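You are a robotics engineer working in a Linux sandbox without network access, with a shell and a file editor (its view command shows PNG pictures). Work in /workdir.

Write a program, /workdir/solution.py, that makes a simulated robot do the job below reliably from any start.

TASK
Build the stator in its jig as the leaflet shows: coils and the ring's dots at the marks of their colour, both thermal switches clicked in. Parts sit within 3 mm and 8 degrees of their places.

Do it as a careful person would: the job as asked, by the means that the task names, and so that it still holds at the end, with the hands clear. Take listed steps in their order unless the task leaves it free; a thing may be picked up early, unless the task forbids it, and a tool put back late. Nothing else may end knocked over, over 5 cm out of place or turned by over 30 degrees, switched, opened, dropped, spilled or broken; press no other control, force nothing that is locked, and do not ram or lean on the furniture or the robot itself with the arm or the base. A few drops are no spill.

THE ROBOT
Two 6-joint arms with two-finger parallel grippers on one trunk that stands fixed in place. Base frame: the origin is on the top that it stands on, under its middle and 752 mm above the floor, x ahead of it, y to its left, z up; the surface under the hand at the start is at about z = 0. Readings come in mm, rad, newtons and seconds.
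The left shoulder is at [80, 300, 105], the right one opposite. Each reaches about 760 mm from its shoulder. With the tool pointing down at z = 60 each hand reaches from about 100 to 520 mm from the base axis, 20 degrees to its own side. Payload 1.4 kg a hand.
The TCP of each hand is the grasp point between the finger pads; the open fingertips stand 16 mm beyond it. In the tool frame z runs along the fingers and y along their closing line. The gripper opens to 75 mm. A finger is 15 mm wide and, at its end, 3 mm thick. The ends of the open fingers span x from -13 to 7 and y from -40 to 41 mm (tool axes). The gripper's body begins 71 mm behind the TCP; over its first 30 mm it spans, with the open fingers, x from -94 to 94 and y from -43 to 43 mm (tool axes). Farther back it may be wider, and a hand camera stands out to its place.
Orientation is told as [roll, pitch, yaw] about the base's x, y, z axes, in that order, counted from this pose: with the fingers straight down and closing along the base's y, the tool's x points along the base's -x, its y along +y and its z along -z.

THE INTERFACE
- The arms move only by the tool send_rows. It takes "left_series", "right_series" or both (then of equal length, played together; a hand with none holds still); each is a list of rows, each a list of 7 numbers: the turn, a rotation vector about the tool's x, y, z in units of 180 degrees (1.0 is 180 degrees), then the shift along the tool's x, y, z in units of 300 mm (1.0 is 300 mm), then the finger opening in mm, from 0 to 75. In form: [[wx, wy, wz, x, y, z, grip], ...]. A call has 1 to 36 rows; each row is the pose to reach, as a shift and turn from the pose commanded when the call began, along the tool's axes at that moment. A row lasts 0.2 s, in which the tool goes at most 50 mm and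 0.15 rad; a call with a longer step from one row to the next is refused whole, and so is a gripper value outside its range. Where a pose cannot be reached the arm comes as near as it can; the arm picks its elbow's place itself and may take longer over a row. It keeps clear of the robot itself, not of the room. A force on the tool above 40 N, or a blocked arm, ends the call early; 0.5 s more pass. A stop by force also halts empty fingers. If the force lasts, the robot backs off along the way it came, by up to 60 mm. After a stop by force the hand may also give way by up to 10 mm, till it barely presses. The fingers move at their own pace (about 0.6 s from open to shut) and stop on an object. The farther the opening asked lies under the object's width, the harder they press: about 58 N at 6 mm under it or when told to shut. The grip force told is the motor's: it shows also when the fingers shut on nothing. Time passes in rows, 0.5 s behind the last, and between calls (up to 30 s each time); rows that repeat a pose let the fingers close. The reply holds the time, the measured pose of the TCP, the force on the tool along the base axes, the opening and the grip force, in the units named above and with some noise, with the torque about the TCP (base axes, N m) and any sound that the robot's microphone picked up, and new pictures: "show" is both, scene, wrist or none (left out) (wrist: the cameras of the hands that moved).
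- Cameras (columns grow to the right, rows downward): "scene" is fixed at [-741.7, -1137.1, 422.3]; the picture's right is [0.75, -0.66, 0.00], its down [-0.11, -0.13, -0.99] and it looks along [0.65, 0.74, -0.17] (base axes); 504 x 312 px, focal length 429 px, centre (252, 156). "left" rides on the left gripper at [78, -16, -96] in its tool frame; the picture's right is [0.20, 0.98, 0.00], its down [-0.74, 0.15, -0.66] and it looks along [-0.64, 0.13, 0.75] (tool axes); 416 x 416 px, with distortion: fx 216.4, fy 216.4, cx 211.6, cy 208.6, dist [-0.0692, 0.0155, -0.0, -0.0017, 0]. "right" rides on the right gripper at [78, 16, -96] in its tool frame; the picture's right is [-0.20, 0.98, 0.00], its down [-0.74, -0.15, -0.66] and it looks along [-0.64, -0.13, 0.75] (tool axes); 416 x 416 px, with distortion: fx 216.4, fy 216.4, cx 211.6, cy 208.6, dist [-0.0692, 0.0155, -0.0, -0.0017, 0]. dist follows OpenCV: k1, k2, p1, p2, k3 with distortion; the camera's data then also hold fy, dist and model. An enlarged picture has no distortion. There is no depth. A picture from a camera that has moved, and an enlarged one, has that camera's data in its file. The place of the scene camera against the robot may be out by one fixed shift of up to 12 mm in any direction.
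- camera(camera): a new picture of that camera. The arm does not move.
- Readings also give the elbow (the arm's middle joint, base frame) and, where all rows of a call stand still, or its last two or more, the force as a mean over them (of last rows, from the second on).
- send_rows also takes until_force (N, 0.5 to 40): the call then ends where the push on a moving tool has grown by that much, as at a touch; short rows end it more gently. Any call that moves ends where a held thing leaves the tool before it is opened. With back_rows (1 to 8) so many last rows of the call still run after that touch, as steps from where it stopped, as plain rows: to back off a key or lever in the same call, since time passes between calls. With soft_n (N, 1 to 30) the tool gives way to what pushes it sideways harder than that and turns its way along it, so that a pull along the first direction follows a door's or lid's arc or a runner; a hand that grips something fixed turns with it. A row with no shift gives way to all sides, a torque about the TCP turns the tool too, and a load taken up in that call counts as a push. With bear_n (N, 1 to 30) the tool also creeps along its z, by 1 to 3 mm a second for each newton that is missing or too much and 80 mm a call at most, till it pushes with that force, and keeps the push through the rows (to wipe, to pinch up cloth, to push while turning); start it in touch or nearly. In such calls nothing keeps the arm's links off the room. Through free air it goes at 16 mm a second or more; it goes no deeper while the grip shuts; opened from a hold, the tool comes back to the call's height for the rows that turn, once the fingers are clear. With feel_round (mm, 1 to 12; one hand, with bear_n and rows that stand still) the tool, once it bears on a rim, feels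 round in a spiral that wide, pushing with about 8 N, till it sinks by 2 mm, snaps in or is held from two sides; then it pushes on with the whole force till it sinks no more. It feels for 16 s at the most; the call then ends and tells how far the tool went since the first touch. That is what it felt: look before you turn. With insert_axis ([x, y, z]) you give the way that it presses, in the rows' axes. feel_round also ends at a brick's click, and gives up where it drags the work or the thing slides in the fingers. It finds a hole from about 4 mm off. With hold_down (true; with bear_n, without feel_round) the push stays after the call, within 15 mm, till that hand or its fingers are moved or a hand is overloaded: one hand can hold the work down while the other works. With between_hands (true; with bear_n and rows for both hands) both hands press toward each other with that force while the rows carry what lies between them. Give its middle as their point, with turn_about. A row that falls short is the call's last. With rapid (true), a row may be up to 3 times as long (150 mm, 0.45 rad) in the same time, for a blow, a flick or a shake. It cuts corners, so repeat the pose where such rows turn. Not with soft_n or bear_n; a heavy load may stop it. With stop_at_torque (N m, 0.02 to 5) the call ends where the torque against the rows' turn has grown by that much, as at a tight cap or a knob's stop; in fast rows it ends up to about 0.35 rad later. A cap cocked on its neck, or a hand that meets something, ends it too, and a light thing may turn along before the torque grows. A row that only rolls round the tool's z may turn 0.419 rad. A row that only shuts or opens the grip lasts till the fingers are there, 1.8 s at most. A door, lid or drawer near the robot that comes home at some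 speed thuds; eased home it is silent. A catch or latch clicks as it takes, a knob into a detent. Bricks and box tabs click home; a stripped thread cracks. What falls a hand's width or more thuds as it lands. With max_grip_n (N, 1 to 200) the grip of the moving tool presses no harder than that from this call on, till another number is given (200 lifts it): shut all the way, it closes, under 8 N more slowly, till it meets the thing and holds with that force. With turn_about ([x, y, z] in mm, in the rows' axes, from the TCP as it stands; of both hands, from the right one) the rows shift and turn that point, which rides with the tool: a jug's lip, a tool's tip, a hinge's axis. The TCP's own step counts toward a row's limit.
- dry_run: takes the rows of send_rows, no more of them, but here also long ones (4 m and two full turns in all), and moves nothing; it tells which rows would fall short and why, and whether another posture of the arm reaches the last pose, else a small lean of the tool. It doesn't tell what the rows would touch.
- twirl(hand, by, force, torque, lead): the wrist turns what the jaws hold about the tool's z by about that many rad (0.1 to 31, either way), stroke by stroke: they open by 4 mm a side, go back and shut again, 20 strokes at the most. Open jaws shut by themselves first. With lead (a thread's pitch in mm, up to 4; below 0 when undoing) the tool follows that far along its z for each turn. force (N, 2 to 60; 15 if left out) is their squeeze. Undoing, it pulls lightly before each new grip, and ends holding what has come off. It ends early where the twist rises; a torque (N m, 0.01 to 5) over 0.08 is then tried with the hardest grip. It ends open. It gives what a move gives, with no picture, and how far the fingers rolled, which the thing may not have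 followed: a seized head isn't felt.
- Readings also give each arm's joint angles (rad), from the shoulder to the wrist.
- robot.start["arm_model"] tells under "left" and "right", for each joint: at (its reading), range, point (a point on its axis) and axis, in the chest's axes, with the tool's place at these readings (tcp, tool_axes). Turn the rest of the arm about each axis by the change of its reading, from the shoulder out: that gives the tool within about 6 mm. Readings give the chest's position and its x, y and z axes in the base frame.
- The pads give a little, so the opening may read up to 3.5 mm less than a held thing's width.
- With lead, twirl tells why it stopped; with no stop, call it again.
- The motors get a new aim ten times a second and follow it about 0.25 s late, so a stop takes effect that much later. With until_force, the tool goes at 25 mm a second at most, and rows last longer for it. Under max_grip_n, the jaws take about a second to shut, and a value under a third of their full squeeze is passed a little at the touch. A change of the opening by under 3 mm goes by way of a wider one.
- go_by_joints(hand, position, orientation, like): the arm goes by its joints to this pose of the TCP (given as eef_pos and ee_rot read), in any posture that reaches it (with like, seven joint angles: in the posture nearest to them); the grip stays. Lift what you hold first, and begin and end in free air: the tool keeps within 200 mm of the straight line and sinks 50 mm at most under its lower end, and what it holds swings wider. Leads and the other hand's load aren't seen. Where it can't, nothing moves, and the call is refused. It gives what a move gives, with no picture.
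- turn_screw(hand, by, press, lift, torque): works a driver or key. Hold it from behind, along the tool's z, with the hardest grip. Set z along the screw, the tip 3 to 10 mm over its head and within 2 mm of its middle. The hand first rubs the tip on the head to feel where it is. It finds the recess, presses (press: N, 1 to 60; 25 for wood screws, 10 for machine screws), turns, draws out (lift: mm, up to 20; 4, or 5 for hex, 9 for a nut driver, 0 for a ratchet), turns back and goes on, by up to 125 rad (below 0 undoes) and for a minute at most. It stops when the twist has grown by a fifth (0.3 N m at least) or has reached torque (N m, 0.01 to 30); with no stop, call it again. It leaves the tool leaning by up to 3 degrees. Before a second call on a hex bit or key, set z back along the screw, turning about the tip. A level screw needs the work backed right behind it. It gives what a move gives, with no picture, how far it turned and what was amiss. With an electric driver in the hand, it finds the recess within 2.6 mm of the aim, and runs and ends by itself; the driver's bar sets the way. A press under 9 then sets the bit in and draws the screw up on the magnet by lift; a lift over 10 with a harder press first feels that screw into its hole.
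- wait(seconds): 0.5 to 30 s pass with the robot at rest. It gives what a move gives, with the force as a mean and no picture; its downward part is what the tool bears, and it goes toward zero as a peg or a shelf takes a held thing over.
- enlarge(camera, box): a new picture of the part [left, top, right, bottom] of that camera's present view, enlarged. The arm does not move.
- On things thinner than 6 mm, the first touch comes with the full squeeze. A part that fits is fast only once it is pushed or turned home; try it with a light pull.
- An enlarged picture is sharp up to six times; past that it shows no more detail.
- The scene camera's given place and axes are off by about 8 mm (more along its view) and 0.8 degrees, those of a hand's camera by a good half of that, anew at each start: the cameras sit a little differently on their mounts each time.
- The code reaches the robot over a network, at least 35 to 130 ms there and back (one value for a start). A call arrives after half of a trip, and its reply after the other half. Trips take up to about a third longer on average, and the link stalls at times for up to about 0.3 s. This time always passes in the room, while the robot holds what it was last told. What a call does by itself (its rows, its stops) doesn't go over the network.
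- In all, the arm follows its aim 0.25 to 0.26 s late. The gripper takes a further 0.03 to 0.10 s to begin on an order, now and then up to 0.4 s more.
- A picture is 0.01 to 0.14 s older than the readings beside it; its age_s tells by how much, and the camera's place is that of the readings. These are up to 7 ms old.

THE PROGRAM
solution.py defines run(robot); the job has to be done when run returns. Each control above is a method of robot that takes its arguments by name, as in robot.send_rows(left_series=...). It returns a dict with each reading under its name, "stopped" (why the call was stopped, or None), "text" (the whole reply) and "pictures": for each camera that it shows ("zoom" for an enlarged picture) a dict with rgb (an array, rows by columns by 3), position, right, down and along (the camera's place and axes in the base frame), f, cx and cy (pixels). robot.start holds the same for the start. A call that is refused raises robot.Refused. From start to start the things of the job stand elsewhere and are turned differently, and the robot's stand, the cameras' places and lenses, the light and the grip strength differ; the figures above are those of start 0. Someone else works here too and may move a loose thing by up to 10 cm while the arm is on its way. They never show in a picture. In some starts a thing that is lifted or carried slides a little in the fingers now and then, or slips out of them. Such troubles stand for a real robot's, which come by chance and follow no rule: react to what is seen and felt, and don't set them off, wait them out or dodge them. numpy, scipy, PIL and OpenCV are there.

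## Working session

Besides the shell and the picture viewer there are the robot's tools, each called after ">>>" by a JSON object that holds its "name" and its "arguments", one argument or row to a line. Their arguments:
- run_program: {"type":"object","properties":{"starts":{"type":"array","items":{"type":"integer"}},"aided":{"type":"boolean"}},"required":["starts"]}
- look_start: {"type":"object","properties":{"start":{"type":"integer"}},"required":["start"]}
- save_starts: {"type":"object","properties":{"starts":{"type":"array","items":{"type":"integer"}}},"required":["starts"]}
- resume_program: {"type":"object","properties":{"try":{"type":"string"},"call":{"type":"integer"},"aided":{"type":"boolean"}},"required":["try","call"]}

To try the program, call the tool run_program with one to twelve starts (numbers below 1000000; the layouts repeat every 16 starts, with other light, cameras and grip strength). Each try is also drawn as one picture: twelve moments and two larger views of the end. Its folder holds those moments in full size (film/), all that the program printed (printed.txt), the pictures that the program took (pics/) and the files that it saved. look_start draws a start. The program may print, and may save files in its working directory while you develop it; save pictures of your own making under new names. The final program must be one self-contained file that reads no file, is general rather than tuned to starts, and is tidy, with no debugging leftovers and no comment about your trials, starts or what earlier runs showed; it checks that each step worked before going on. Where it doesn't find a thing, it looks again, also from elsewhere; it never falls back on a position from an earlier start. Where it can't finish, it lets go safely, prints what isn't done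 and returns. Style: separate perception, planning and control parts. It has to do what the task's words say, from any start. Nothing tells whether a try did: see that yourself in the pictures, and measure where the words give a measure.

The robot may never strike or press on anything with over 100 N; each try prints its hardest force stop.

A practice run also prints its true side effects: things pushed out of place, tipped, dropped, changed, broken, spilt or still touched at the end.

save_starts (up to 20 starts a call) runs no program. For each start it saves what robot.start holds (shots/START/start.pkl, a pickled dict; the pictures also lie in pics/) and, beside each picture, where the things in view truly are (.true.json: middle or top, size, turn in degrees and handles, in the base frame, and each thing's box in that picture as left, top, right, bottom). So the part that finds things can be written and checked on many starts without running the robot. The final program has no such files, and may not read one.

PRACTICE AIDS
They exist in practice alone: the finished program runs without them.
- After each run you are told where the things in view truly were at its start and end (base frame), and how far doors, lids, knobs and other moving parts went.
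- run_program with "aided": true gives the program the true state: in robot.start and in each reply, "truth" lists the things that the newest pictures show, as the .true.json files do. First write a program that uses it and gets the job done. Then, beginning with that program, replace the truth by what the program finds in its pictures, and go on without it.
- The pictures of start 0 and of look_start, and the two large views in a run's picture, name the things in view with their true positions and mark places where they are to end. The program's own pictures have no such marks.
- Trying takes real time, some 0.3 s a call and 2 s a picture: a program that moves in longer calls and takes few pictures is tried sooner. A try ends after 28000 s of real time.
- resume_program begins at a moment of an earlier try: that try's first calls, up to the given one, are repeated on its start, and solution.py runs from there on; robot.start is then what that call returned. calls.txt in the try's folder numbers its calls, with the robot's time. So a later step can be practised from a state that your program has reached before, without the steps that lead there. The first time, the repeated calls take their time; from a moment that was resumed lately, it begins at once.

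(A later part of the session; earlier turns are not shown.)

```bash
cd /workdir && sed -n 262,300p src/g_job.py; cat src/c_arm.py src/f_control.py
```

```text
        if sureness < 0.55:
            self.bench.strike_off(part)
            raise Failure('it is not where it was')
        part.pose = pose
        raise Failure('it has shifted')

    def check_hold(self, arm):
        """Measures how the part lies in the fingers."""
        load = arm.load
        load.slip = load.slip * (1, 0, 1, 0, 1, 0)
        picture = arm.look(apply(arm.tool @ load.pose, load.part.body.centre), 2 * load.part.body.radius + 25)
        view = (picture, picture.tool @ shift(*PAD), [(load.part.body, shift(*-PAD) @ load.pose)],
                picture.hand + self.bench.low_things(load.part))
        motion, share = search_edges(view, SLIPS, certainty(1.5, 0.4, 1, .008, .03, .008))
        if share > 0.45:
            load.slip = to_twist(motion @ from_twist(load.slip))
        print(' hold', round(share, 2), tw(from_twist(load.slip)), 'width', arm.width)  #dbg

    def register(self, arm, guide=None):
        """Looks at the jig and corrects the pose of a part that is seated in it.

        Returns the motion from the world as known to the world as this view has it, and the tool's pose.
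        """
        bench, picture = self.bench, arm.look(self.bench.jig[:3, 3], 200)
        held = arm.load and arm.load.part
        others = picture.hand + ([(held.body, picture.tool @ arm.load.pose)] if held else [])
        seated = [part for part in bench.parts if part.seated]
        view = picture, bench.jig, [(jig_body(bench.marks), np.eye(4))], others + [(part.body, part.pose) for part in seated]
        motion, _, share = fit_edges([view], certainty(2, 2, 1, .003, .003, .01), (3, 1.5, 0.8, 0.6))
        world = bench.jig @ motion @ inverse(bench.jig)
        print('   world', round(share, 2), tw(motion))  #dbg
        if guide:
            others += [(body, world @ pose) for body, pose in bench.fixed() + [(part.body, part.pose) for part in seated if part is not guide]]
            view = picture, world @ guide.pose, [(guide.body, np.eye(4))], others
            motion, _, share = fit_edges([view], certainty(1, 1, .2, 1e-4, 1e-4, .02), (1.5, 0.8, 0.6))
            print('   guide', round(share, 2), tw(motion))  #dbg
            if share > 0.4:
                guide.pose = guide.pose @ shift(motion[0, 3], motion[1, 3]) @ turn(Z, heading(motion))
            elif share:
# ======================================================================================
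# Arm model: nominal kinematics, and the true arm as calibrated against the jig
# ======================================================================================

SIDES = {'left': 1.0, 'right': -1.0}
JOINT_LOW = np.array([-2.583, -1.535, 0.035, -1.535, 0.035, -2.059])
JOINT_HIGH = np.array([3.019, 2.059, 3.054, 1.535, 3.106, 2.059])
JOINT_REFERENCE = np.array([0, 0, 1, 1, 1, 0]) * np.pi / 2


def shoulder(side):
    return np.array([60, 300 * SIDES[side], 105.0])


def chain(side, joints):
    """Nominal tool pose, and a point on each joint's axis and its direction."""
    sign, y = SIDES[side], 300 * SIDES[side]
    points = np.array([[60, y, 64], [80, y, 105], [80, y, 369], [325, y, 429], [325, y, 355], [325, y, 319.7]])
    axes = np.array([-sign * Z, Y, Y, Y, sign * X, sign * Z])
    motion = np.eye(4)
    for k, angle in enumerate(joints - JOINT_REFERENCE):
        step = turn(axes[k], angle, points[k])
        points[k], axes[k] = apply(motion, points[k]), motion[:3, :3] @ axes[k]
        motion = motion @ step
    return motion @ frame(DOWN, (281, y, 188.75)), points, axes


def forward(side, joints):
    return chain(side, joints)[0]


def backward(side, tool):
    """Nominal joint angles for a tool pose, or None beyond the reach."""
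    sign = SIDES[side]
    wrist = apply(tool, (-44, 0, -166.25)) - shoulder(side)
    bearing = np.arctan2(wrist[1], wrist[0])
    local = spin(Z, -bearing) @ tool[:3, :3]
    sway, pitch = np.arcsin(np.clip(local[1, 2], -1, 1)), np.arctan2(-local[0, 2], -local[2, 2])
    across = (spin(Y, pitch) @ spin(X, sway)).T @ local[:, 0]
    out, up = np.hypot(wrist[0], wrist[1]) - 20 + 74 * np.sin(pitch), wrist[2] + 74 * np.cos(pitch)
    upper, fore, span = 264.0, np.hypot(245, 60), np.hypot(out, up)
    if span > upper + fore - 4:
        return None
    bend = np.arccos(np.clip((span ** 2 - upper ** 2 - fore ** 2) / (2 * upper * fore), -1, 1))
    lift = np.arctan2(out, up) - np.arctan2(fore * np.sin(bend), upper + fore * np.cos(bend))
    elbow = bend + np.arctan2(60, 245)
    return np.array([(-sign * bearing - JOINT_LOW[0]) % (2 * np.pi) + JOINT_LOW[0], lift, elbow,
                     pitch + np.pi - lift - elbow, np.pi / 2 + sign * sway, sign * np.arctan2(-across[1], -across[0])])


def room(joints):
    """Distance to the nearest joint limit."""
    return -1.0 if joints is None else min((joints - JOINT_LOW).min(), (JOINT_HIGH - joints).min())


def self_gap(joints, opening):
    """How far hand and forearm, taken as balls, are from where the robot stops them short of its own body."""
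    def from_rod(a, b):
        share = np.clip((centres - a) @ (b - a) / np.sum((b - a) ** 2), 0, 1)
        return np.linalg.norm(centres - a - share[:, None] * (b - a), axis=1) - radii

    tool, points, _ = chain('left', joints)  # the right arm is its mirror image
    balls = np.array([[0, opening / 2, -2, 25], [0, -opening / 2, -2, 25], [-6, 49, -62, 33], [-3, -50, -63, 30],
                      [83, -19, -120, 30], [-45, 0, -74, 77], [-54, 0, -180, 48]])
    centres = np.vstack([apply(tool, balls[:, :3]), np.linspace(points[3], points[2], 6)])
    radii = np.r_[balls[:, 3], np.full(6, 54)]
    from_base = np.maximum(abs(abs(centres - (60, 0, 0)) - (0, 300, 0)) - (23, 89, 58), 0)
    return min((np.linalg.norm(from_base, axis=1) - radii).min(), from_rod(points[1], points[2])[:len(balls)].min() - 31,
               from_rod(np.zeros(3), 40 * Z).min() - 46, from_rod(42 * X, 500 * Z - 162 * X).min() - 17,
               from_rod(shoulder('right'), shoulder('right') + (-15, 5, 265)).min() - 40)


def gravity_torques(side, joints):
    tool, points, axes = chain(side, joints)
    centres = np.array([(points[1] + points[2]) / 2, (points[2] + points[3]) / 2, points[3], apply(tool, (-40, 0, -110))])
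    weights = 9.81e-3 * np.array([1.47, 0.98, 0.8, 0.9]) * (np.array([1, 2, 3, 5]) >= np.arange(6)[:, None])
    moments = weights @ centres - weights.sum(1)[:, None] * points
    return (np.cross(moments, -Z) * axes).sum(1)


class ArmModel:
    """Where the camera and the fingers truly are at given joint readings.

    Five groups of six errors: base pose, joint zeros, sag per N m, play, and camera mount.
    """
    EXPECTED = np.r_[0, 0, 0, 0, -0.9 * DEG, np.zeros(7), np.array([0, .045, .07, .33, .85, 0, -.175, -.03, -.012, -.02, -.06, -.05]) * DEG,
                     np.zeros(6)]
    SPREAD = np.r_[3, 3, 3, .015, .015, 1e-4, np.full(6, 0.04),
                   np.array([1e-3, .02, .03, .12, .2, .03, .025, .02, .01, .01, .02, .02]) * DEG, 1, 1, 1.5, .005, .005, .005]

    def __init__(self, side, nominal_mount):
        self.side, self.nominal_mount = side, nominal_mount
        self.mount = nominal_mount  # the camera in the frame of the fingers
        self.errors = self.EXPECTED.copy()

    def _base(self):
        pivot = shift(*shoulder(self.side))
        return pivot @ from_twist(self.errors[:6]) @ inverse(pivot)

    def _loads(self, joints, lead):
        return np.array([np.ones(6), gravity_torques(self.side, joints), np.tanh(400 * lead) * np.ones(6)])

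    def _bend(self, joints, lead):
        return (self.errors[6:24].reshape(3, 6) * self._loads(joints, lead)).sum(0)

    def camera(self, joints, lead=0.0):
        """lead: how far the joints' commands lie ahead of their readings."""
        flange = self._base() @ forward(self.side, joints + self._bend(joints, lead))
        return flange @ self.mount @ from_twist(self.errors[24:])

    def tool(self, joints, lead=0.0):
        return self.camera(joints, lead) @ inverse(self.mount)

    def joints(self, tool):
        """Joint readings that put the fingers at a true pose, or None beyond the reach."""
        flange = tool @ self.mount @ inverse(self.mount @ from_twist(self.errors[24:]))
        joints = backward(self.side, inverse(self._base()) @ flange)
        return None if joints is None else joints - self._bend(joints, 0.0)

    def sensitivity(self, joints, lead, point):
        """How a point that rides with the camera shifts and turns with each error."""
        base = self._base()
        _, points, axes = chain(self.side, joints + self._bend(joints, lead))
        points, axes = apply(base, points), axes @ base[:3, :3].T
        by_joint = np.c_[np.cross(axes, point - points), axes].T
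        return np.hstack([lever(base @ shift(*shoulder(self.side)), point),
                          *(by_joint * load for load in self._loads(joints, lead)),
                          lever(self.camera(joints, lead), point)])


def calibrate(models, sightings, jig):
    """Fits both arms' errors and the jig's place to sightings of the jig; returns its pose.

    A sighting is (side, joints, lead, jig pose in the camera's frame, information of that pose).
    """
    size = len(ArmModel.EXPECTED)
    columns = {side: slice(3 + k * size, 3 + (k + 1) * size) for k, side in enumerate(models)}
    prior = certainty(1e3, 1e3, 10, *np.tile(ArmModel.SPREAD, len(models)))
    for _ in range(4):
        normal = prior.copy()
        pull = prior @ np.r_[0, 0, 0, np.concatenate([model.EXPECTED - model.errors for model in models.values()])]
        for side, joints, lead, in_camera, information in sightings:
            seen = models[side].camera(joints, lead) @ in_camera
            misfit = to_twist(inverse(jig) @ seen)
            slope = np.zeros((6, len(pull)))
            slope[[0, 1, 5], [0, 1, 2]] = -1
            slope[:, columns[side]] = lever(jig, jig[:3, 3]).T @ models[side].sensitivity(joints, lead, seen[:3, 3])
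            weight = np.linalg.inv(np.linalg.inv(information) + np.diag(np.square([.25, .25, .2, .0012, .0012, .001])))
            weight /= np.sqrt(1 + misfit @ weight @ misfit / 20)
            normal += slope.T @ weight @ slope
            pull -= slope.T @ weight @ misfit
        step = np.linalg.solve(normal, pull)
        jig = jig @ shift(step[0], step[1]) @ turn(Z, step[2])
        for side, model in models.items():
            model.errors += step[columns[side]]
    return jig


# ======================================================================================
# Control
# ======================================================================================

FRICTION = np.array([0.3, 0.5, 0.45, 0.4, 0.4, 0.35]) * DEG  # how far a moving joint trails its command
STIFFNESS = np.array([80, 80, 80, 10, 10, 10])  # N m per rad
SHAKE = np.array([0.4, 0.65, -0.65, 0.45, 0.5, -0.48]) * DEG


class Failure(Exception):
    """A step did not work."""


class Arm:
    """One arm, led by joint angles. Rows count from the last command, so that command is kept track of."""

    def __init__(self, robot, side):
        self.robot, self.side, self.reply = robot, side, robot.start
        self.opening, self.balance = 75.0, np.ones(3)
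        self.load, self.snaps = None, 0
        self.trim, self.arrivals = np.array([0, 0, -0.2, 0, 0, 0]) * DEG, 3  # what the joints fall short by, on average
        self.lens = robot.start['pictures'][side]
        self.model = ArmModel(side, inverse(self._tool_reading()) @ camera_reading(self.lens))
        self.command = self.joints
        self.anchor()

    def _tool_reading(self):
        rotation = Rotation.from_euler('xyz', self.reply[self.side + '_ee_rot']).as_matrix()
        return frame(rotation @ DOWN, self.reply[self.side + '_eef_pos'])

    def _joints_at(self, tool):
        joints = backward(self.side, tool)
        return np.delete(self.reply[self.side + '_joint angles'], 2) if joints is None else joints

    @property
    def joints(self):
        return self._joints_at(self._tool_reading())

    @property
    def tool(self):
        return self.model.tool(self.joints, self.command - self.holding(self.joints))

    @property
    def width(self):
        return self.reply[self.side + '_width']

    @property
    def is_empty(self):
        return self.width < 1.5

    def pushing(self, joints, point, force):
        """How far the commands must lead the joints for a force (N, base axes) at a point of the tool."""
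        tool, points, axes = chain(self.side, joints)
        return np.cross(axes, apply(tool, point) - points) @ force / 1000 / STIFFNESS

    def holding(self, joints, share=1.0):
        """The command that holds the arm, and a share of its load's weight, at some joint angles."""
        if not self.load:
            return joints + self.trim
        part = self.load.part
        return joints + self.trim + self.pushing(joints, apply(self.load.pose, part.body.centre), share * part.sort.weight * Z)

    def anchor(self):
        """Commands the pose that the arm stands in, so that the command is known again."""
        self.command = np.clip(self.holding(self.joints), JOINT_LOW + 0.01, JOINT_HIGH - 0.01)
        tool = forward(self.side, self.command)
        with contextlib.suppress(self.robot.Refused):
            self.reply = self.robot.go_by_joints(
                hand=self.side, position=tool[:3, 3].tolist(), like=np.insert(self.command, 2, 0).tolist(),
                orientation=Rotation.from_matrix(tool[:3, :3] @ DOWN).as_euler('xyz').tolist())

    def play(self, commands, opening=None, **options):
        """Sends one row for each joint command; steps that are too long for a row are split."""
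        self.opening = self.opening if opening is None else float(np.clip(opening, 0, 75))
        path, last = [], self.command
        for goal in np.clip(commands, JOINT_LOW + 0.004, JOINT_HIGH - 0.004):
            for count in itertools.count(1):
                steps = np.linspace(last, goal, count + 1)
                tools = [forward(self.side, joints) for joints in steps]
                if all(np.linalg.norm(a[:3, 3] - b[:3, 3]) < 42 and angle_between(a, b) < 0.135 for a, b in zip(tools, tools[1:])):
                    break
            path += zip(steps[1:], tools[1:])
            last = goal
        for first in range(0, len(path), 36):
            origin = inverse(forward(self.side, self.command))
            twists = [to_twist(origin @ tool) for _, tool in path[first:first + 36]]
            rows = [[*(twist[3:] / np.pi).tolist(), *(twist[:3] / 300).tolist(), self.opening] for twist in twists]
            self.reply = self.robot.send_rows(**{self.side + '_series': rows}, **options)
            self.command = path[first + len(rows) - 1][0]
            self.snaps += 'snap' in str(self.reply.get('heard'))
            trouble = self.reply['stopped'] or ('out of reach' in self.reply['text'] and 'the arm fell short')
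            if trouble:
                self.anchor()
                raise Failure(trouble)
            if self.load and self.is_empty:
                raise Failure('it has left the fingers')

    def shaken(self, joints, strength=2.0, count=10):
        """Commands that swing round a goal and die away: friction then holds the joints close to it."""
        sizes = np.linspace(strength, 0.45, count) * (-1) ** np.arange(count)
        return [self.holding(joints) + SHAKE * size for size in np.repeat(sizes, 2)] + [self.holding(joints)]

    def go(self, waypoints, opening=None, shake=0.0):
        """Passes through joint waypoints and ends near the last one, the nearer the more it shakes there."""
        steps = np.diff([self.joints] + list(waypoints), axis=0)
        commands = [self.holding(joints) + FRICTION * np.tanh(step / (0.2 * DEG)) for joints, step in zip(waypoints, steps)]
        self.play(commands + (self.shaken(waypoints[-1], shake) if shake else commands[-1:]), opening)
        if shake and not (self.load and self.load.part.sort.weight > 2):
            self.arrivals += 1
            self.trim += np.clip(waypoints[-1] - self.joints, -0.5 * DEG, 0.5 * DEG) / min(self.arrivals, 10)
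        if shake >= 1.5: ARRIVALS.append((self.side, waypoints[-1], self.joints, shake, bool(self.load)))  #dbg

    def joints_for(self, tool, about=PAD):
        """Joints for a tool pose; near the wrist's limit the tool leans about one of its points."""
        joints = reach(self.model, tool, 20 * DEG, about, 0.015)
        joints = self.model.joints(tool) if joints is None else joints
        if room(joints) < -0.06:
            raise Failure('out of reach')
        return joints

    def slide(self, start, goal, pace, about=PAD):
        """Moves the tool along a line, by so many mm a swing, with a dither that takes the friction out."""
        count = int(np.ceil(np.linalg.norm(goal[:3, 3] - start[:3, 3]) / pace / 2)) * 2 + 2
        twist, commands = to_twist(inverse(start) @ goal), []
        for k in range(1, count + 1):
            joints = self.joints_for(start @ from_twist(twist * k / count), about)
            commands += [self.holding(joints) + SHAKE * 1.1 * (-1) ** (k + 1)] * 2
        self.play(commands + self.shaken(joints, 1.2, 6))

    def bear(self, joints, point, forces, dither=0.0):
        """Stays sprung to some joint angles and adds a force at a point of the tool, one for each row."""
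        self.play([self.holding(joints) + self.pushing(joints, point, force) + SHAKE * dither * (-1) ** (k // 2) * (k < len(forces) - 1)
                   for k, force in enumerate(forces)])

    def draw_back(self, distance):
        """Takes the open fingers off a part, with care over the first stretch."""
        start = self.tool
        self.slide(start, drawn_back(start, 12), 4)
        self.go([self.joints_for(drawn_back(start, step)) for step in np.linspace(18, distance, 3)])

    def set_fingers(self, opening):
        self.play([self.command] * 5, opening)

    def look(self, point=None, size=None):
        """A picture of the whole view, or an enlarged one of a patch of that size (mm) round a point."""
        if point is None:
            return self._picture(self.robot.camera(camera=self.side)['pictures'][self.side])
        lens = Picture(self.lens, self.tool @ self.model.mount, 1)
        half = np.clip(size / 2 * lens.scale(point), 35, lens.size.min() / 2)
        middle = np.clip(lens.project(point), half, lens.size - half)
        box_ = [int(edge) for edge in np.r_[middle - half, middle + half]]
        return self._picture(self.robot.enlarge(camera=self.side, box=box_)['pictures']['zoom'])

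    def _picture(self, data):
        picture = Picture(data, np.eye(4), self.balance)
        picture.data, picture.opening = data, self.width
        picture.joints = self._joints_at(camera_reading(data) @ inverse(self.model.nominal_mount))
        picture.lead = self.command - self.holding(picture.joints)
        return self.pose_picture(picture)

    def pose_picture(self, picture):
        """Gives one of this arm's pictures the poses of the camera and the hand, by the present model."""
        picture.pose = self.model.camera(picture.joints, picture.lead)
        picture.eye, picture.tool = picture.pose[:3, 3], picture.pose @ inverse(self.model.mount)
        picture.hand = hand_scene(picture.tool, picture.opening)
        return picture
```

```bash
cd /workdir && cat src/d_perception.py
```

```text
# ======================================================================================
# Perception
# ======================================================================================

class Picture:
    """A white-balanced picture with the true pose of its camera."""

    def __init__(self, data, pose, balance):
        self.rgb = data['rgb'].astype(np.float32) * np.float32(balance)
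        self.pose, self.eye = pose, pose[:3, 3]
        self.f, self.middle = data['f'], np.array([data['cx'], data['cy']]) - 0.5
        self.distortion = np.array(data.get('dist', np.zeros(5)), float)
        self.size = np.array(self.rgb.shape[1::-1])

    def project(self, points):
        """Pixels of world points; points behind or far beside the camera land far outside."""
        local = apply(inverse(self.pose), points)
        ahead = np.hypot(local[..., 0], local[..., 1]) < 1.7 * local[..., 2]
        x, y = (local[..., k] / np.where(ahead, local[..., 2], 1e9) for k in (0, 1))
        k1, k2, p1, p2, k3 = self.distortion
        r2 = x * x + y * y
        gain = 1 + r2 * (k1 + r2 * (k2 + r2 * k3))
        bent = np.stack([x * gain + 2 * p1 * x * y + p2 * (r2 + 2 * x * x),
                         y * gain + p1 * (r2 + 2 * y * y) + 2 * p2 * x * y], -1)
        return np.where(ahead[..., None], bent * self.f + self.middle, -1e4)

    def inside(self, pixels, margin=0.0):
        return ((pixels >= margin) & (pixels <= self.size - 1 - margin)).all(-1)

    def rays(self, pixels):
        flat = (np.asarray(pixels, float).reshape(-1, 1, 2) - self.middle) / self.f
        flat = cv2.undistortPointsIter(flat, np.eye(3), self.distortion, None, None, (3, 20, 1e-6))[:, 0]
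        return unit(np.c_[flat, np.ones(len(flat))]) @ self.pose[:3, :3].T

    def on_level(self, pixels, height):
        rays = self.rays(pixels)
        return self.eye + rays * ((height - self.eye[2]) / np.minimum(rays[:, 2:], -1e-3))

    def scale(self, point):
        """Pixels per mm at a point."""
        return self.f / max(20.0, (point - self.eye) @ self.pose[:3, 2])

    def sample(self, pixels):
        pixels = pixels.astype(np.float32)
        return cv2.remap(self.rgb, pixels[..., 0], pixels[..., 1], cv2.INTER_LINEAR, borderMode=cv2.BORDER_REPLICATE)


def camera_reading(data):
    left, _, right = np.linalg.svd(np.array([data['right'], data['down'], data['along']]).T)
    return frame(left @ right, data['position'])


def white_balance(pictures):
    """Channel gains that give the bench, which fills most of the upper part of a view, its usual colour."""
    pixels = np.vstack([data['rgb'][:170:4, ::4].reshape(-1, 3) for data in pictures]).astype(float)
    bench = np.median(pixels, axis=0)
    for _ in range(3):
        bench = np.median(pixels[abs(np.log((pixels + 5) / (bench + 5))).max(1) < 0.35], axis=0)
    return ALBEDO[0] / bench


def colour_masks(rgb):
    hue, saturation, value = cv2.split(cv2.cvtColor(rgb, cv2.COLOR_RGB2HSV))
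    vivid = (saturation > 0.52) & (value > 50)
    return {'red': vivid & ((hue < 8) | (hue > 335)), 'orange': vivid & (hue >= 8) & (hue < 30) & (value > 95),
            'yellow': vivid & (hue > 36) & (hue < 64) & (saturation > 0.6), 'blue': vivid & (hue > 214) & (hue < 250),
            'green': (saturation > 0.3) & (value > 45) & (hue > 125) & (hue < 178),
            'dark': (value < 72) & (saturation < 0.35) | (value < 140) & (saturation < 0.19),
            'white': (value > 150) & (saturation < 0.18), 'pale': (value > 115) & (saturation < 0.18),
            'bench': (value > 85) & (value < 215) & (saturation > 0.19) & (saturation < 0.4) & (hue > 20) & (hue < 60)}


def blobs(picture, mask, height, least, most, known=()):
    """Pixel and place of each patch of a mask whose area (mm^2) lies within the bounds.

    A patch is taken to lie at some height above the bench, or above the known thing that it shows on.
    """
    _, _, stats, centres = cv2.connectedComponentsWithStats(mask.astype(np.uint8))
    found = []
    for count, pixel in zip(stats[1:, cv2.CC_STAT_AREA], centres[1:]):
        if count >= 10:
            sight = picture.rays(pixel)[0]
            ground = picture.eye[2] + cast(known, picture.eye, sight[None])[0][0] * sight[2]
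            point = picture.on_level(pixel, max(height, ground + height / 2 if ground < 90 else 0))[0]
            if sight[2] < -0.35 and least < count / picture.scale(point) ** 2 * (sight @ picture.pose[:3, 2]) < most:
                found.append((pixel, point))
    return found


# ---- Fitting a body's edges to a picture ----

def visible_edges(picture, scene, count):
    """Edge samples of the first bodies of a scene that show with contrast: point, pixel, normal, step in colour."""
    samples = []
    for body, pose in scene[:count]:
        facing = np.einsum('nij,nj->ni', body.faces, body.points - apply(inverse(pose), picture.eye)).min(1) < 0
        samples.append(np.stack([apply(pose, body.points), apply(pose, body.shown_at), body.tangents @ pose[:3, :3].T])[:, facing])
    samples = np.concatenate(samples, axis=1)
    points, shown_at, tangents = samples[:, picture.inside(picture.project(samples[0]), 4)]
    sights = unit(points - picture.eye)
    across = np.cross(sights, tangents)
    aside = unit(across) / picture.f
    reach, paints, normals, _ = cast(scene, picture.eye, np.vstack([sights, unit(sights + aside), unit(sights - aside)]))
    (_, one, other), (_, face, next_face) = np.split(paints, 3), np.split(normals, 3)
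    steps = ALBEDO[one] - ALBEDO[other]
    faint = np.linalg.norm(steps, axis=1) < 45  # which side is brighter then depends on the light
    steps[faint] = ALBEDO[one[faint]]
    keep = ((reach[:len(points)] > np.linalg.norm(points - picture.eye, axis=1) - 0.3) & (np.linalg.norm(across, axis=1) > 0.25)
            & ((one != other) | CREASED[one] & ((face * next_face).sum(1) < 0.5)))
    points, pixels = shown_at[keep], picture.project(shown_at[keep])
    along = picture.project(points + 0.1 * tangents[keep]) - pixels
    normals = unit(along[:, ::-1] * (1, -1))
    normals *= np.sign(((picture.project(points + 0.1 * across[keep]) - pixels) * normals).sum(1))[:, None]
    return points, pixels, normals, steps[keep], faint[keep]


def edge_profiles(picture, pixels, normals, steps, faint, span):
    """Offsets along the normals within a span of pixels; at each, the strength of the expected step in colour and its likeness."""
    offsets = np.arange(-np.ceil(2 * span) - 6, np.ceil(2 * span) + 7) / 2
    line = pixels[:, None] + normals[:, None] * offsets[:, None]
    profile = sum(picture.sample(line + side * normals[:, None, ::-1] * (1, -1)) for side in (-1, 0, 1)) / 3
    taps = np.arange(-4, 5)
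    kernel = taps * np.exp(-taps ** 2 / 5.0)
    slope = np.lib.stride_tricks.sliding_window_view(profile, 9, axis=1) @ (2 * kernel / abs(kernel).sum())
    strength = np.einsum('nsc,nc->ns', slope, unit(steps))
    strength[faint] = abs(strength[faint])
    return offsets[4:-4], strength, strength / (np.linalg.norm(slope, axis=2) + 1e-6)


def seek_edges(picture, pixels, normals, steps, faint, span):
    """Offset along each normal, within a span of pixels, of the expected step in colour, and its strength."""
    offsets, strength, likeness = edge_profiles(picture, pixels, normals, steps, faint, span)
    offsets, likeness = offsets[1:-1], likeness[:, 1:-1]
    before, here, after = strength[:, :-2], strength[:, 1:-1], strength[:, 2:]
    merit = ((here >= before) & (here > after) & (likeness > 0.5)) * here * likeness * np.exp(-0.75 * (offsets / span) ** 2)
    best = np.arange(len(pixels)), merit.argmax(1)
    finer = (before[best] - after[best]) / np.minimum(before[best] - 2 * here[best] + after[best], -1e-6)
    return offsets[best[1]] + np.clip(finer / 4, -0.5, 0.5), np.where(merit[best] > 0, here[best], 0)


def edge_slopes(picture, origin, points, pixels, normals):
    """How far each edge sample moves along its normal (pixels) with a twist in the axes of an origin."""
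    slope = np.stack([((picture.project(points + 0.01 * axis) - pixels) * normals).sum(1) / 0.01 for axis in origin[:3, :3].T], 1)
    return np.c_[slope, np.cross(apply(inverse(origin), points), slope)]


def fit_edges(views, prior, spans):
    """Finds the small motion that lays bodies onto their edges in the pictures.

    A view is (picture, origin, moving bodies posed in that origin, other bodies). Each pass searches
    one span (mm). Returns the motion in the origin's axes, its information and the share of edges met.
    """
    twist, information, share = np.zeros(6), prior, 0.0
    for span in spans:
        rows = []
        for picture, origin, movers, others in views:
            origin = origin @ from_twist(twist)
            scene = [(body, origin @ pose) for body, pose in movers] + others
            points, pixels, normals, steps, faint = visible_edges(picture, scene, len(movers))
            if len(points) < 8:
                continue
            scale = picture.scale(points.mean(0))
            width = max(1.5, span * scale)
            offset, strength = seek_edges(picture, pixels, normals, steps, faint, width)
            rows.append(np.c_[edge_slopes(picture, origin, points, pixels, normals), offset, strength,
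                              np.where(faint, 0.3, 1), np.tile((width, np.hypot(0.3, 0.07 * scale)), (len(points), 1))])
        if not rows:
            return np.eye(4), prior, 0.0
        rows = np.vstack(rows)
        slopes, (offsets, strengths, worth, widths, slack) = rows[:, :6], rows[:, 6:].T
        trust = worth * np.minimum(strengths / 12, 1) / slack ** 2 * min(1.0, 80 * len(views) / worth.sum())
        step = np.zeros(6)
        for divisor in (2, 3, 4, 5, 5):
            weights = trust / (1 + ((offsets - slopes @ step) * divisor / widths) ** 2) * np.minimum(1, 3 / widths)
            information = prior + (slopes.T * weights) @ slopes
            step = np.linalg.solve(information, (slopes.T * weights) @ offsets - prior @ twist)
        twist = to_twist(from_twist(twist) @ from_twist(step))
        share = np.average((strengths > 2.5) & (abs(offsets - slopes @ step) < 3 * slack), weights=worth)
    return from_twist(twist), information, share


def search_edges(view, twists, prior):
    """Like fit_edges for one view, but tries each of some twists first; returns the motion and the share."""
    picture, origin, movers, others = view
    points, pixels, normals, steps, faint = visible_edges(picture, [(body, origin @ pose) for body, pose in movers] + others, len(movers))
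    if len(points) < 8:
        return np.eye(4), 0.0
    moves, scale = edge_slopes(picture, origin, points, pixels, normals) @ twists.T, picture.scale(points.mean(0))
    offsets, strength, likeness = edge_profiles(picture, pixels, normals, steps, faint, min(abs(moves).max(), 20 * scale) + 1)
    merit = np.float32(np.tanh(np.maximum(strength, 0) / 20) * likeness ** 2 * np.where(faint, 0.3, 1)[:, None])
    merit = cv2.dilate(merit, np.ones((1, 2 * int(0.8 * scale) + 1)))
    merits = np.take_along_axis(merit, np.clip(2 * (moves - offsets[0]) + 0.5, 0, len(offsets) - 1).astype(int), 1).sum(0)
    results = []
    for _ in range(4):
        best = merits.argmax()
        start = from_twist(twists[best])
        motion, _, share = fit_edges([(picture, origin @ start, movers, others)], prior, (1.5, 1, 0.7, 0.6))
        results.append((start @ motion, share))
        merits[abs(moves - moves[:, [best]]).mean(0) < 0.7 * scale] = 0
    return max(results, key=lambda entry: entry[1] - 0.008 * np.sqrt(to_twist(entry[0]) @ prior @ to_twist(entry[0])))


def traced(picture, body, pose, others):
    """A copy of a body with only those edge samples that a picture shows clearly, each just where it shows."""
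    points, pixels, *edges = visible_edges(picture, [(body, pose)] + others, 1)
    if len(points) < 8:
        return body
    offsets, strengths = seek_edges(picture, pixels, *edges, 0.8 * picture.scale(points.mean(0)))
    shown_at = picture.eye + picture.rays(pixels + offsets[:, None] * edges[0]) * np.linalg.norm(points - picture.eye, axis=1)[:, None]
    chosen = np.linalg.norm(apply(pose, body.points) - points[strengths > 6, None], axis=2).argmin(1)
    trace = copy.copy(body)
    trace.points, trace.tangents, trace.faces = body.points[chosen], body.tangents[chosen], body.faces[chosen]
    trace.shown_at = apply(inverse(pose), shown_at[strengths > 6])
    return trace


def twist_grid(*ranges):
    return np.array(list(itertools.product(*map(np.atleast_1d, ranges))), float)


# ---- Matching a body's colours to a picture ----

def tint(rgb):
    """Red against green, blue against green, and brightness, each as a logarithm."""
    level = np.log(rgb + 20)
    return np.stack([level[..., 0] - level[..., 1], level[..., 2] - level[..., 1], level.mean(-1)], -1)


def paint_evidence(tints, paint, behind):
    """How much better a paint explains each pixel than the paint that would else show there, from -1 to 1."""
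    def likeness(k):
        return np.exp(-np.square((tints - tint(ALBEDO[k])) / STRAY[k]).sum(-1) / 8)
    return likeness(paint) - likeness(behind)


def match_poses(picture, bodies, poses, point, span, others):
    """Slides each pose of some bodies over the picture, up to a span (mm) round a point.

    Returns (merit, pose) pairs, the best first; the poses keep their height.
    """
    centre = np.mean([apply(pose, body.centre) for body, pose in bodies], axis=0)
    radius = max(np.linalg.norm(apply(pose, body.centre) - centre) + body.radius for body, pose in bodies)
    cell = min(radius / 20, 2.5)
    half, extra = int(radius / cell) + 2, int(span / cell) + 1
    sight = unit(point - picture.eye)
    right = unit(np.cross(picture.pose[:3, 1], sight))
    steps = np.arange(-half - extra, half + extra + 1) * cell
    grid = point + steps[None, :, None] * right + steps[:, None, None] * np.cross(sight, right)
    pixels, rays = picture.project(grid), unit(grid - picture.eye)
    reach, behind = (found.reshape(grid.shape[:2]) for found in cast(others, picture.eye, rays.reshape(-1, 3))[:2])
    free, tints = (reach > np.linalg.norm(point - picture.eye) - 10) & picture.inside(pixels), tint(picture.sample(pixels))
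    evidence = {paint: np.float32(paint_evidence(tints, paint, behind) - 0.1) * free
                for paint in {paint for body, _ in bodies for _, paint, *_ in body.solids}}
    inner, found = rays[extra:-extra, extra:-extra], []
    for pose in poses:
        middle = apply(pose, centre)
        pose = shift(*(point + sight * (middle[2] - point[2]) / sight[2] - middle)) @ pose
        paints = cast([(body, pose @ own) for body, own in bodies], picture.eye, inner.reshape(-1, 3))[1]
        paints = paints.reshape(inner.shape[:2])
        merit = sum(cv2.matchTemplate(evidence[paint], np.float32(paints == paint), cv2.TM_CCORR) for paint in evidence)
        row, column = np.unravel_index(merit.argmax(), merit.shape)
        ray = rays[row + half, column + half]
        place = picture.eye + ray * (middle[2] - picture.eye[2]) / min(ray[2], -0.05)
        found.append((merit[row, column], shift(*(place - apply(pose, centre))) @ pose))
    return sorted(found, key=lambda entry: -entry[0])


def best_distinct(matches, count, angle=14 * DEG):
    """The first few poses of some matches that differ in their turn."""
    poses = []
    for _, pose in matches:
        if len(poses) < count and all(angle_between(pose, other) > angle for other in poses):
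            poses.append(pose)
    return poses


def colour_agreement(picture, bodies, others):
    """How well the bodies' paints show where they should (up to 1), and the share of them that is in sight."""
    corners = np.vstack([apply(pose, body.corners) for body, pose in bodies])
    centre = corners.mean(0)
    sight = unit(centre - picture.eye)
    right = unit(np.cross(picture.pose[:3, 1], sight))
    steps = np.linspace(-1, 1, 40) * np.linalg.norm(corners - centre, axis=1).max()
    grid = (centre + steps[None, :, None] * right + steps[:, None, None] * np.cross(sight, right)).reshape(-1, 3)
    rays, pixels = unit(grid - picture.eye), picture.project(grid)
    reach, paints, _, owners = cast(bodies, picture.eye, rays)
    beyond, behind, _, _ = cast(others, picture.eye, rays)
    shown = (owners >= 0) & picture.inside(pixels) & (reach <= beyond)
    if shown.sum() < 10:
        return 0.0, 0.0
    evidence = paint_evidence(tint(picture.sample(pixels[None, shown])[0]), paints[shown], behind[shown])
    ideal = paint_evidence(tint(ALBEDO[paints[shown]]), paints[shown], behind[shown])
    return evidence.sum() / max(ideal.sum(), 0.2 * shown.sum()), shown.sum() / np.sum(owners >= 0)


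ON_THE_LEVEL, ANYHOW = certainty(10, 10, 2.5, .007, .007, .3), certainty(10, 10, 10, .25, .25, .25)


def settle(pictures, bodies, pose, others, prior, spans=(3, 2, 1.2, 0.8, 0.6), least_shown=0.5):
    """Refines the pose of some bodies; returns it and how sure it is (0 to 1), by their edges and their colours."""
    origin = shift(*apply(pose, bodies[0][0].centre))
    movers = [(body, inverse(origin) @ pose @ own) for body, own in bodies]
    motion, _, share = fit_edges([(picture, origin, movers, picture.hand + others) for picture in pictures], prior, spans)
    pose = origin @ motion @ inverse(origin) @ pose
    placed = [(body, pose @ own) for body, own in bodies]
    agreement, shown = np.array([colour_agreement(picture, placed, picture.hand + others) for picture in pictures]).T
    return pose, share * np.clip(agreement @ shown / (shown.sum() + 1e-6) / 0.55, 0, 1) * min(1, shown.max() / least_shown)


def locate(picture, bodies, poses, point, span, others, least_shown=0.5):
    """The pose, among some on the bench, in which bodies show near a point, and how sure that is."""
    poses = best_distinct(match_poses(picture, bodies, poses, point, span, picture.hand + others), 4)
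    return max((settle([picture], bodies, pose, others, ON_THE_LEVEL, least_shown=least_shown) for pose in poses), key=lambda entry: entry[1])


def locate_anyhow(pictures, body, resting_poses, most_tilt, point, others):
    """The pose of a body that may lie or lean in any way near a point, from two pictures, and how sure that is."""
    def tumbled(picture):
        turns = Rotation.random(1200, random_state=0).as_matrix()
        poses = [frame(rotation, point - rotation @ body.centre) for rotation in turns if rotation[2, 2] >= np.cos(most_tilt)]
        for spread, count in ((9 * DEG, 12), (4 * DEG, 8)):
            poses = best_distinct(match_poses(picture, bodies, poses, point, 40, picture.hand + others), count, 2 * spread)
            poses += [pose @ turn(unit(error), np.linalg.norm(error), body.centre) for pose in poses for error in errors * spread]
        return poses

    def refined(pose, first, second):
        pose, sureness = settle([first], bodies, pose, others, ANYHOW)
        if sureness < 0.25:
            return pose, 0.0
        origin = shift(*apply(pose, body.centre))
        depths = np.c_[np.outer(np.arange(-25, 25, 0.7), unit(origin[:3, 3] - first.eye)), np.zeros((72, 3))]
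        view = second, origin, [(body, inverse(origin) @ pose)], second.hand + others
        motion, _ = search_edges(view, depths, certainty(8, 8, 8, .03, .03, .03))
        pose, sureness = settle(pictures, bodies, origin @ motion @ inverse(origin) @ pose, others, ANYHOW, (2, 1.2, 0.8, 0.6))
        return pose, sureness * (-3 < gap([(body, pose)], others, lowest([(body, pose)])) < 4)

    bodies, errors = [(body, np.eye(4))], np.random.default_rng(0).normal(size=(20, 3))
    pose, sureness = None, 0.0
    for poses_for in (lambda picture: resting_poses, tumbled):
        for first, second in itertools.permutations(pictures):
            matches = match_poses(first, bodies, poses_for(first), point, 40, first.hand + others)
            results = [refined(start, first, second) for start in best_distinct(matches, 5)]
            pose, sureness = max([(pose, sureness)] + results, key=lambda entry: entry[1])
        if sureness > 0.7:
            break
    if sureness:
        down = max((-rest[2, :3] for rest in resting_poses), key=lambda down: -pose[2, :3] @ down)
        if -pose[2, :3] @ down > np.cos(5 * DEG):
            level = pose @ shift(*body.centre) @ frame(tipped(down, -pose[2, :3])) @ shift(*-body.centre)
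            pose, sureness = max((pose, sureness - 0.06), settle(pictures, bodies, level, others, ON_THE_LEVEL), key=lambda entry: entry[1])
    return pose, sureness


def locate_over_seat(pictures, body, seat, most_lift, others):
    """The pose of a body that may sit in a seat or stand straight above it, and how sure that is."""
    lifts, results = twist_grid(0, 0, np.arange(-1, most_lift, 0.5), 0, 0, 0), []
    for picture in pictures:
        motion, _ = search_edges((picture, seat, [(body, np.eye(4))], picture.hand + others), lifts, certainty(1, 1, 3, .01, .01, .02))
        results.append(settle(pictures, [(body, np.eye(4))], seat @ motion, others, certainty(1, 1, 2, .01, .01, .02), (1, 0.6), 0.12))
    return max(results, key=lambda entry: entry[1])


# ---- The jig, the hand and the leaflet ----

def mark_hexagons(picture):
    """Poses and mark colours of what looks like the jig's ring of six marks, the fullest first."""
    masks = colour_masks(picture.rgb)
    spots = [(k, pixel, point) for k, colour in enumerate(COLOURS)
             for pixel, point in blobs(picture, masks[colour], PLATE_TOP, 50, 290)]
    marks = prism(circle(MARK_RADIUS, 6), 0, 0)[:6]
    found = {}
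    for (first, _, a), (second, _, b) in itertools.permutations(spots, 2):
        if first == second or abs(apart(a, b) / MARK_RADIUS - 1) > 0.25:
            continue
        centre = a + spin(Z, 60 * DEG) @ (b - a)
        colours = [(first + k * (second - first)) % 3 for k in range(6)]
        pairs = [(k, n) for k in range(6) for n, (colour, _, point) in enumerate(spots)
                 if colour == colours[k] and apart(point, centre + turned(a - centre, 60 * k)) < 16]
        if len({k for k, _ in pairs}) == len(pairs) >= 4:
            pose = shift(*centre) @ turn(Z, np.arctan2(*(a - centre)[1::-1]))
            found[frozenset(n for _, n in pairs)] = pairs, pose, tuple(COLOURS[colour] for colour in colours)
    for pairs, pose, colours in sorted(found.values(), key=lambda entry: -len(entry[0]))[:4]:
        local, pixels = marks[[k for k, _ in pairs]], np.array([spots[n][1] for _, n in pairs])
        for _ in range(5):
            now = picture.project(apply(pose, local))
            slope = np.stack([(picture.project(apply(pose @ from_twist(1e-3 * axis), local)) - now).ravel() / 1e-3
                              for axis in np.eye(6)], 1)
            step = np.linalg.solve(slope.T @ slope + certainty(30, 30, 10, .05, .05, .3), slope.T @ (pixels - now).ravel())
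            pose = pose @ from_twist(step)
        if pose[2, 2] > np.cos(15 * DEG) and abs(pose[2, 3] - PLATE_TOP) < 45:
            yield pose, colours


def find_jig(picture, expected=None):
    """(sureness, pose, mark colours, information) of the empty jig in a picture, or None.

    expected: its pose and mark colours as far as they are known.
    """
    results = []
    for pose, colours in mark_hexagons(picture):
        for k in range(6):
            marks, start = colours[k:] + colours[:k], pose @ turn(Z, 60 * k * DEG)
            if marks[0] == 'red' and (expected is None or marks == expected[1] and angle_between(start, expected[0]) < 30 * DEG):
                view = picture, start, [(jig_body(marks), np.eye(4))], picture.hand
                motion, information, share = fit_edges([view], certainty(10, 10, 10, .1, .1, .1), (3, 1.5, 0.7, 0.5))
                agreement, _ = colour_agreement(picture, [(jig_body(marks), start @ motion)], picture.hand)
                if share > 0.6:
                    results.append((share * agreement, start @ motion, marks, information))
    return max(results, key=lambda entry: entry[0], default=None)


def fit_mount(pictures, mount):
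    """The camera's pose in the frame of the fingers, from pictures of them."""
    views = [(picture, picture.pose @ inverse(mount), hand_scene(np.eye(4), picture.opening), []) for picture in pictures]
    motion, _, _ = fit_edges(views, certainty(5, 5, 5, .006, .006, .006), (10, 8, 6, 4, 3, 2, 1.2, 0.8, 0.8))
    return inverse(motion) @ mount


def find_leaflet(pictures):
    """The leaflet as a tent on the line where white meets the bench: (body, pose), or None."""
    feet = []
    for picture in pictures:
        masks = colour_masks(picture.rgb)
        white = cv2.morphologyEx(np.uint8(masks['white']), cv2.MORPH_OPEN, np.ones((5, 5)))
        rim = cv2.dilate(white, np.ones((3, 3))) > white
        rows, columns = np.nonzero(rim & (cv2.dilate(np.uint8(masks['bench']), np.ones((5, 5))) > 0))
        if len(rows):
            points = picture.on_level(np.c_[columns, rows], 0)
            nearer = picture.project(points - 12 * unit((points - picture.eye) * (1, 1, 0)))
            nearer = np.clip(nearer, 0, picture.size - 1).astype(int)
            points = points[masks['bench'][nearer[:, 1], nearer[:, 0]], :2]
            feet.append(np.unique((points / 3).round(), axis=0) * 3)
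    feet = np.vstack(feet + [np.zeros((0, 2))])
    feet = feet[(np.hypot(*feet.T) > 330) & (np.hypot(*feet.T) < 850)]
    best = 40, None, None
    for angle in np.arange(-90, 90, 1.5) * DEG:
        out = feet @ (np.cos(angle), np.sin(angle))
        counts = np.convolve(np.histogram(out, np.arange(340, 760, 4))[0], np.ones(3), 'same')
        if counts.max() > best[0]:
            best = counts.max(), angle, 342 + 4 * counts.argmax()
    if best[1] is None:
        return None
    pose = turn(Z, best[1]) @ shift(best[2])
    local = apply(inverse(pose), np.c_[feet, np.zeros(len(feet))])
    low, high = np.percentile(local[abs(local[:, 0]) < 6, 1], (1, 99))
    tent = [(x, y, z) for x, z in ((0, 0), (96, 268), (193, 0)) for y in (min(low, high - 425), max(high, low + 425))]
    return Body([(np.array(tent), 'white', 0)]), pose


# ---- Loose things ----

def dark_outlines(picture, hand):
    """Places where the yoke or the wedge rack may stand: ('yoke' or 'rack', point, heading)."""
    steps = np.arange(-520, 521, 5.0)
    grid = picture.eye * (1, 1, 0) + np.stack([*np.meshgrid(steps, steps), np.full((len(steps),) * 2, 15)], -1)
    pixels, rays = picture.project(grid), unit(grid - picture.eye)
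    seen = picture.inside(pixels) & (rays[..., 2] < -0.42)
    seen[seen] = cast(hand, picture.eye, rays[seen])[3] < 0
    masks = colour_masks(picture.sample(pixels))
    x, y = np.meshgrid(steps[72:-72], steps[72:-72])

    def share(mask, region, unseen):
        return cv2.filter2D(np.float32(np.where(seen, mask, unseen)), -1, np.float32(region / region.sum()),
                            borderType=cv2.BORDER_CONSTANT)

    radius = np.hypot(x, y)
    merits = [('yoke', 0.0, share(masks['dark'], abs(radius - 47) < 7, 0.4) - share(masks['dark'], abs(radius - 80) < 12, 0.2)
               - 0.3 * share(masks['dark'], radius < 18, 0.5))]
    for angle in np.arange(0, 180, 7.5) * DEG:
        across, along = abs(x * np.cos(angle) + y * np.sin(angle)), abs(y * np.cos(angle) - x * np.sin(angle))
        bar = (across < 18) & (along < 120)
        merits.append(('rack', angle, share(masks['dark'] | masks['white'], bar, 0.4)
                       - share(masks['dark'], (across < 60) & (along < 150) & ((across > 30) | (along > 130)), 0.2)
                       - np.maximum(share(masks['white'], bar, 0) - 0.35, 0) * 2))
    for kind in ('yoke', 'rack'):
        _, angle, merit = max((entry for entry in merits if entry[0] == kind), key=lambda entry: entry[2].max())
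        if merit.max() > 0.5:
            yield kind, grid[np.unravel_index(merit.argmax(), merit.shape)], angle


def colour_patches(picture, known):
    """Places where a colour shows that the known things do not explain: (kind of part, point, no heading)."""
    masks = colour_masks(picture.rgb)
    masks['green'] = cv2.morphologyEx(np.uint8(masks['green']), cv2.MORPH_CLOSE, np.ones((3, 3))) > 0
    coarse = np.stack(np.meshgrid(*(np.arange(0.5, size, 2) for size in picture.size)), -1)
    paints = np.uint8(cast(known, picture.eye, picture.rays(coarse))[1].reshape(coarse.shape[:2]))
    paints = cv2.resize(paints, tuple(picture.size), interpolation=cv2.INTER_NEAREST)
    masks['pale'] &= cv2.blur(np.float32(masks['bench'] | (paints > 0)), (41, 41)) > 0.4  # the floor is pale too
    signs = [('ring', 'green', ['green'], 14, 500, 6000), ('switch', 'orange', ['orange', 'copper', 'red', 'yellow', 'brass'], 12, 35, 450),
             ('wedge', 'pale', ['white', 'steel', 'finger'], 12, 60, 2200)]
    found = []
    for kind, mask, alike, *bounds in signs + [(colour, colour, [colour], 30, 90, 2000) for colour in COLOURS]:
        explained = cv2.dilate(np.uint8(np.isin(paints, [PAINT_NAMES.index(name) for name in alike])), np.ones((5, 5)))
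        found += [(kind, point, None) for _, point in blobs(picture, masks[mask] & (explained == 0), *bounds, known)]
    return found


def is_vacant(picture, point, radius, others):
    """Whether nothing but bench shows round a point."""
    spots = point * (1, 1, 0) + np.vstack([prism(circle(share * radius, 24), 0, 0)[:24] for share in (0.2, 0.4, 0.6, 0.8, 1)])
    pixels = picture.project(spots)
    shown = picture.inside(pixels) & (cast(others, picture.eye, unit(spots - picture.eye))[3] < 0)
    strange = (abs(tint(picture.sample(pixels[None])[0]) - tint(ALBEDO[0])) > (0.12, 0.12, 0.75)).any(1)
    return np.sum(strange & shown) <= 8 + 0.1 * shown.sum()
```

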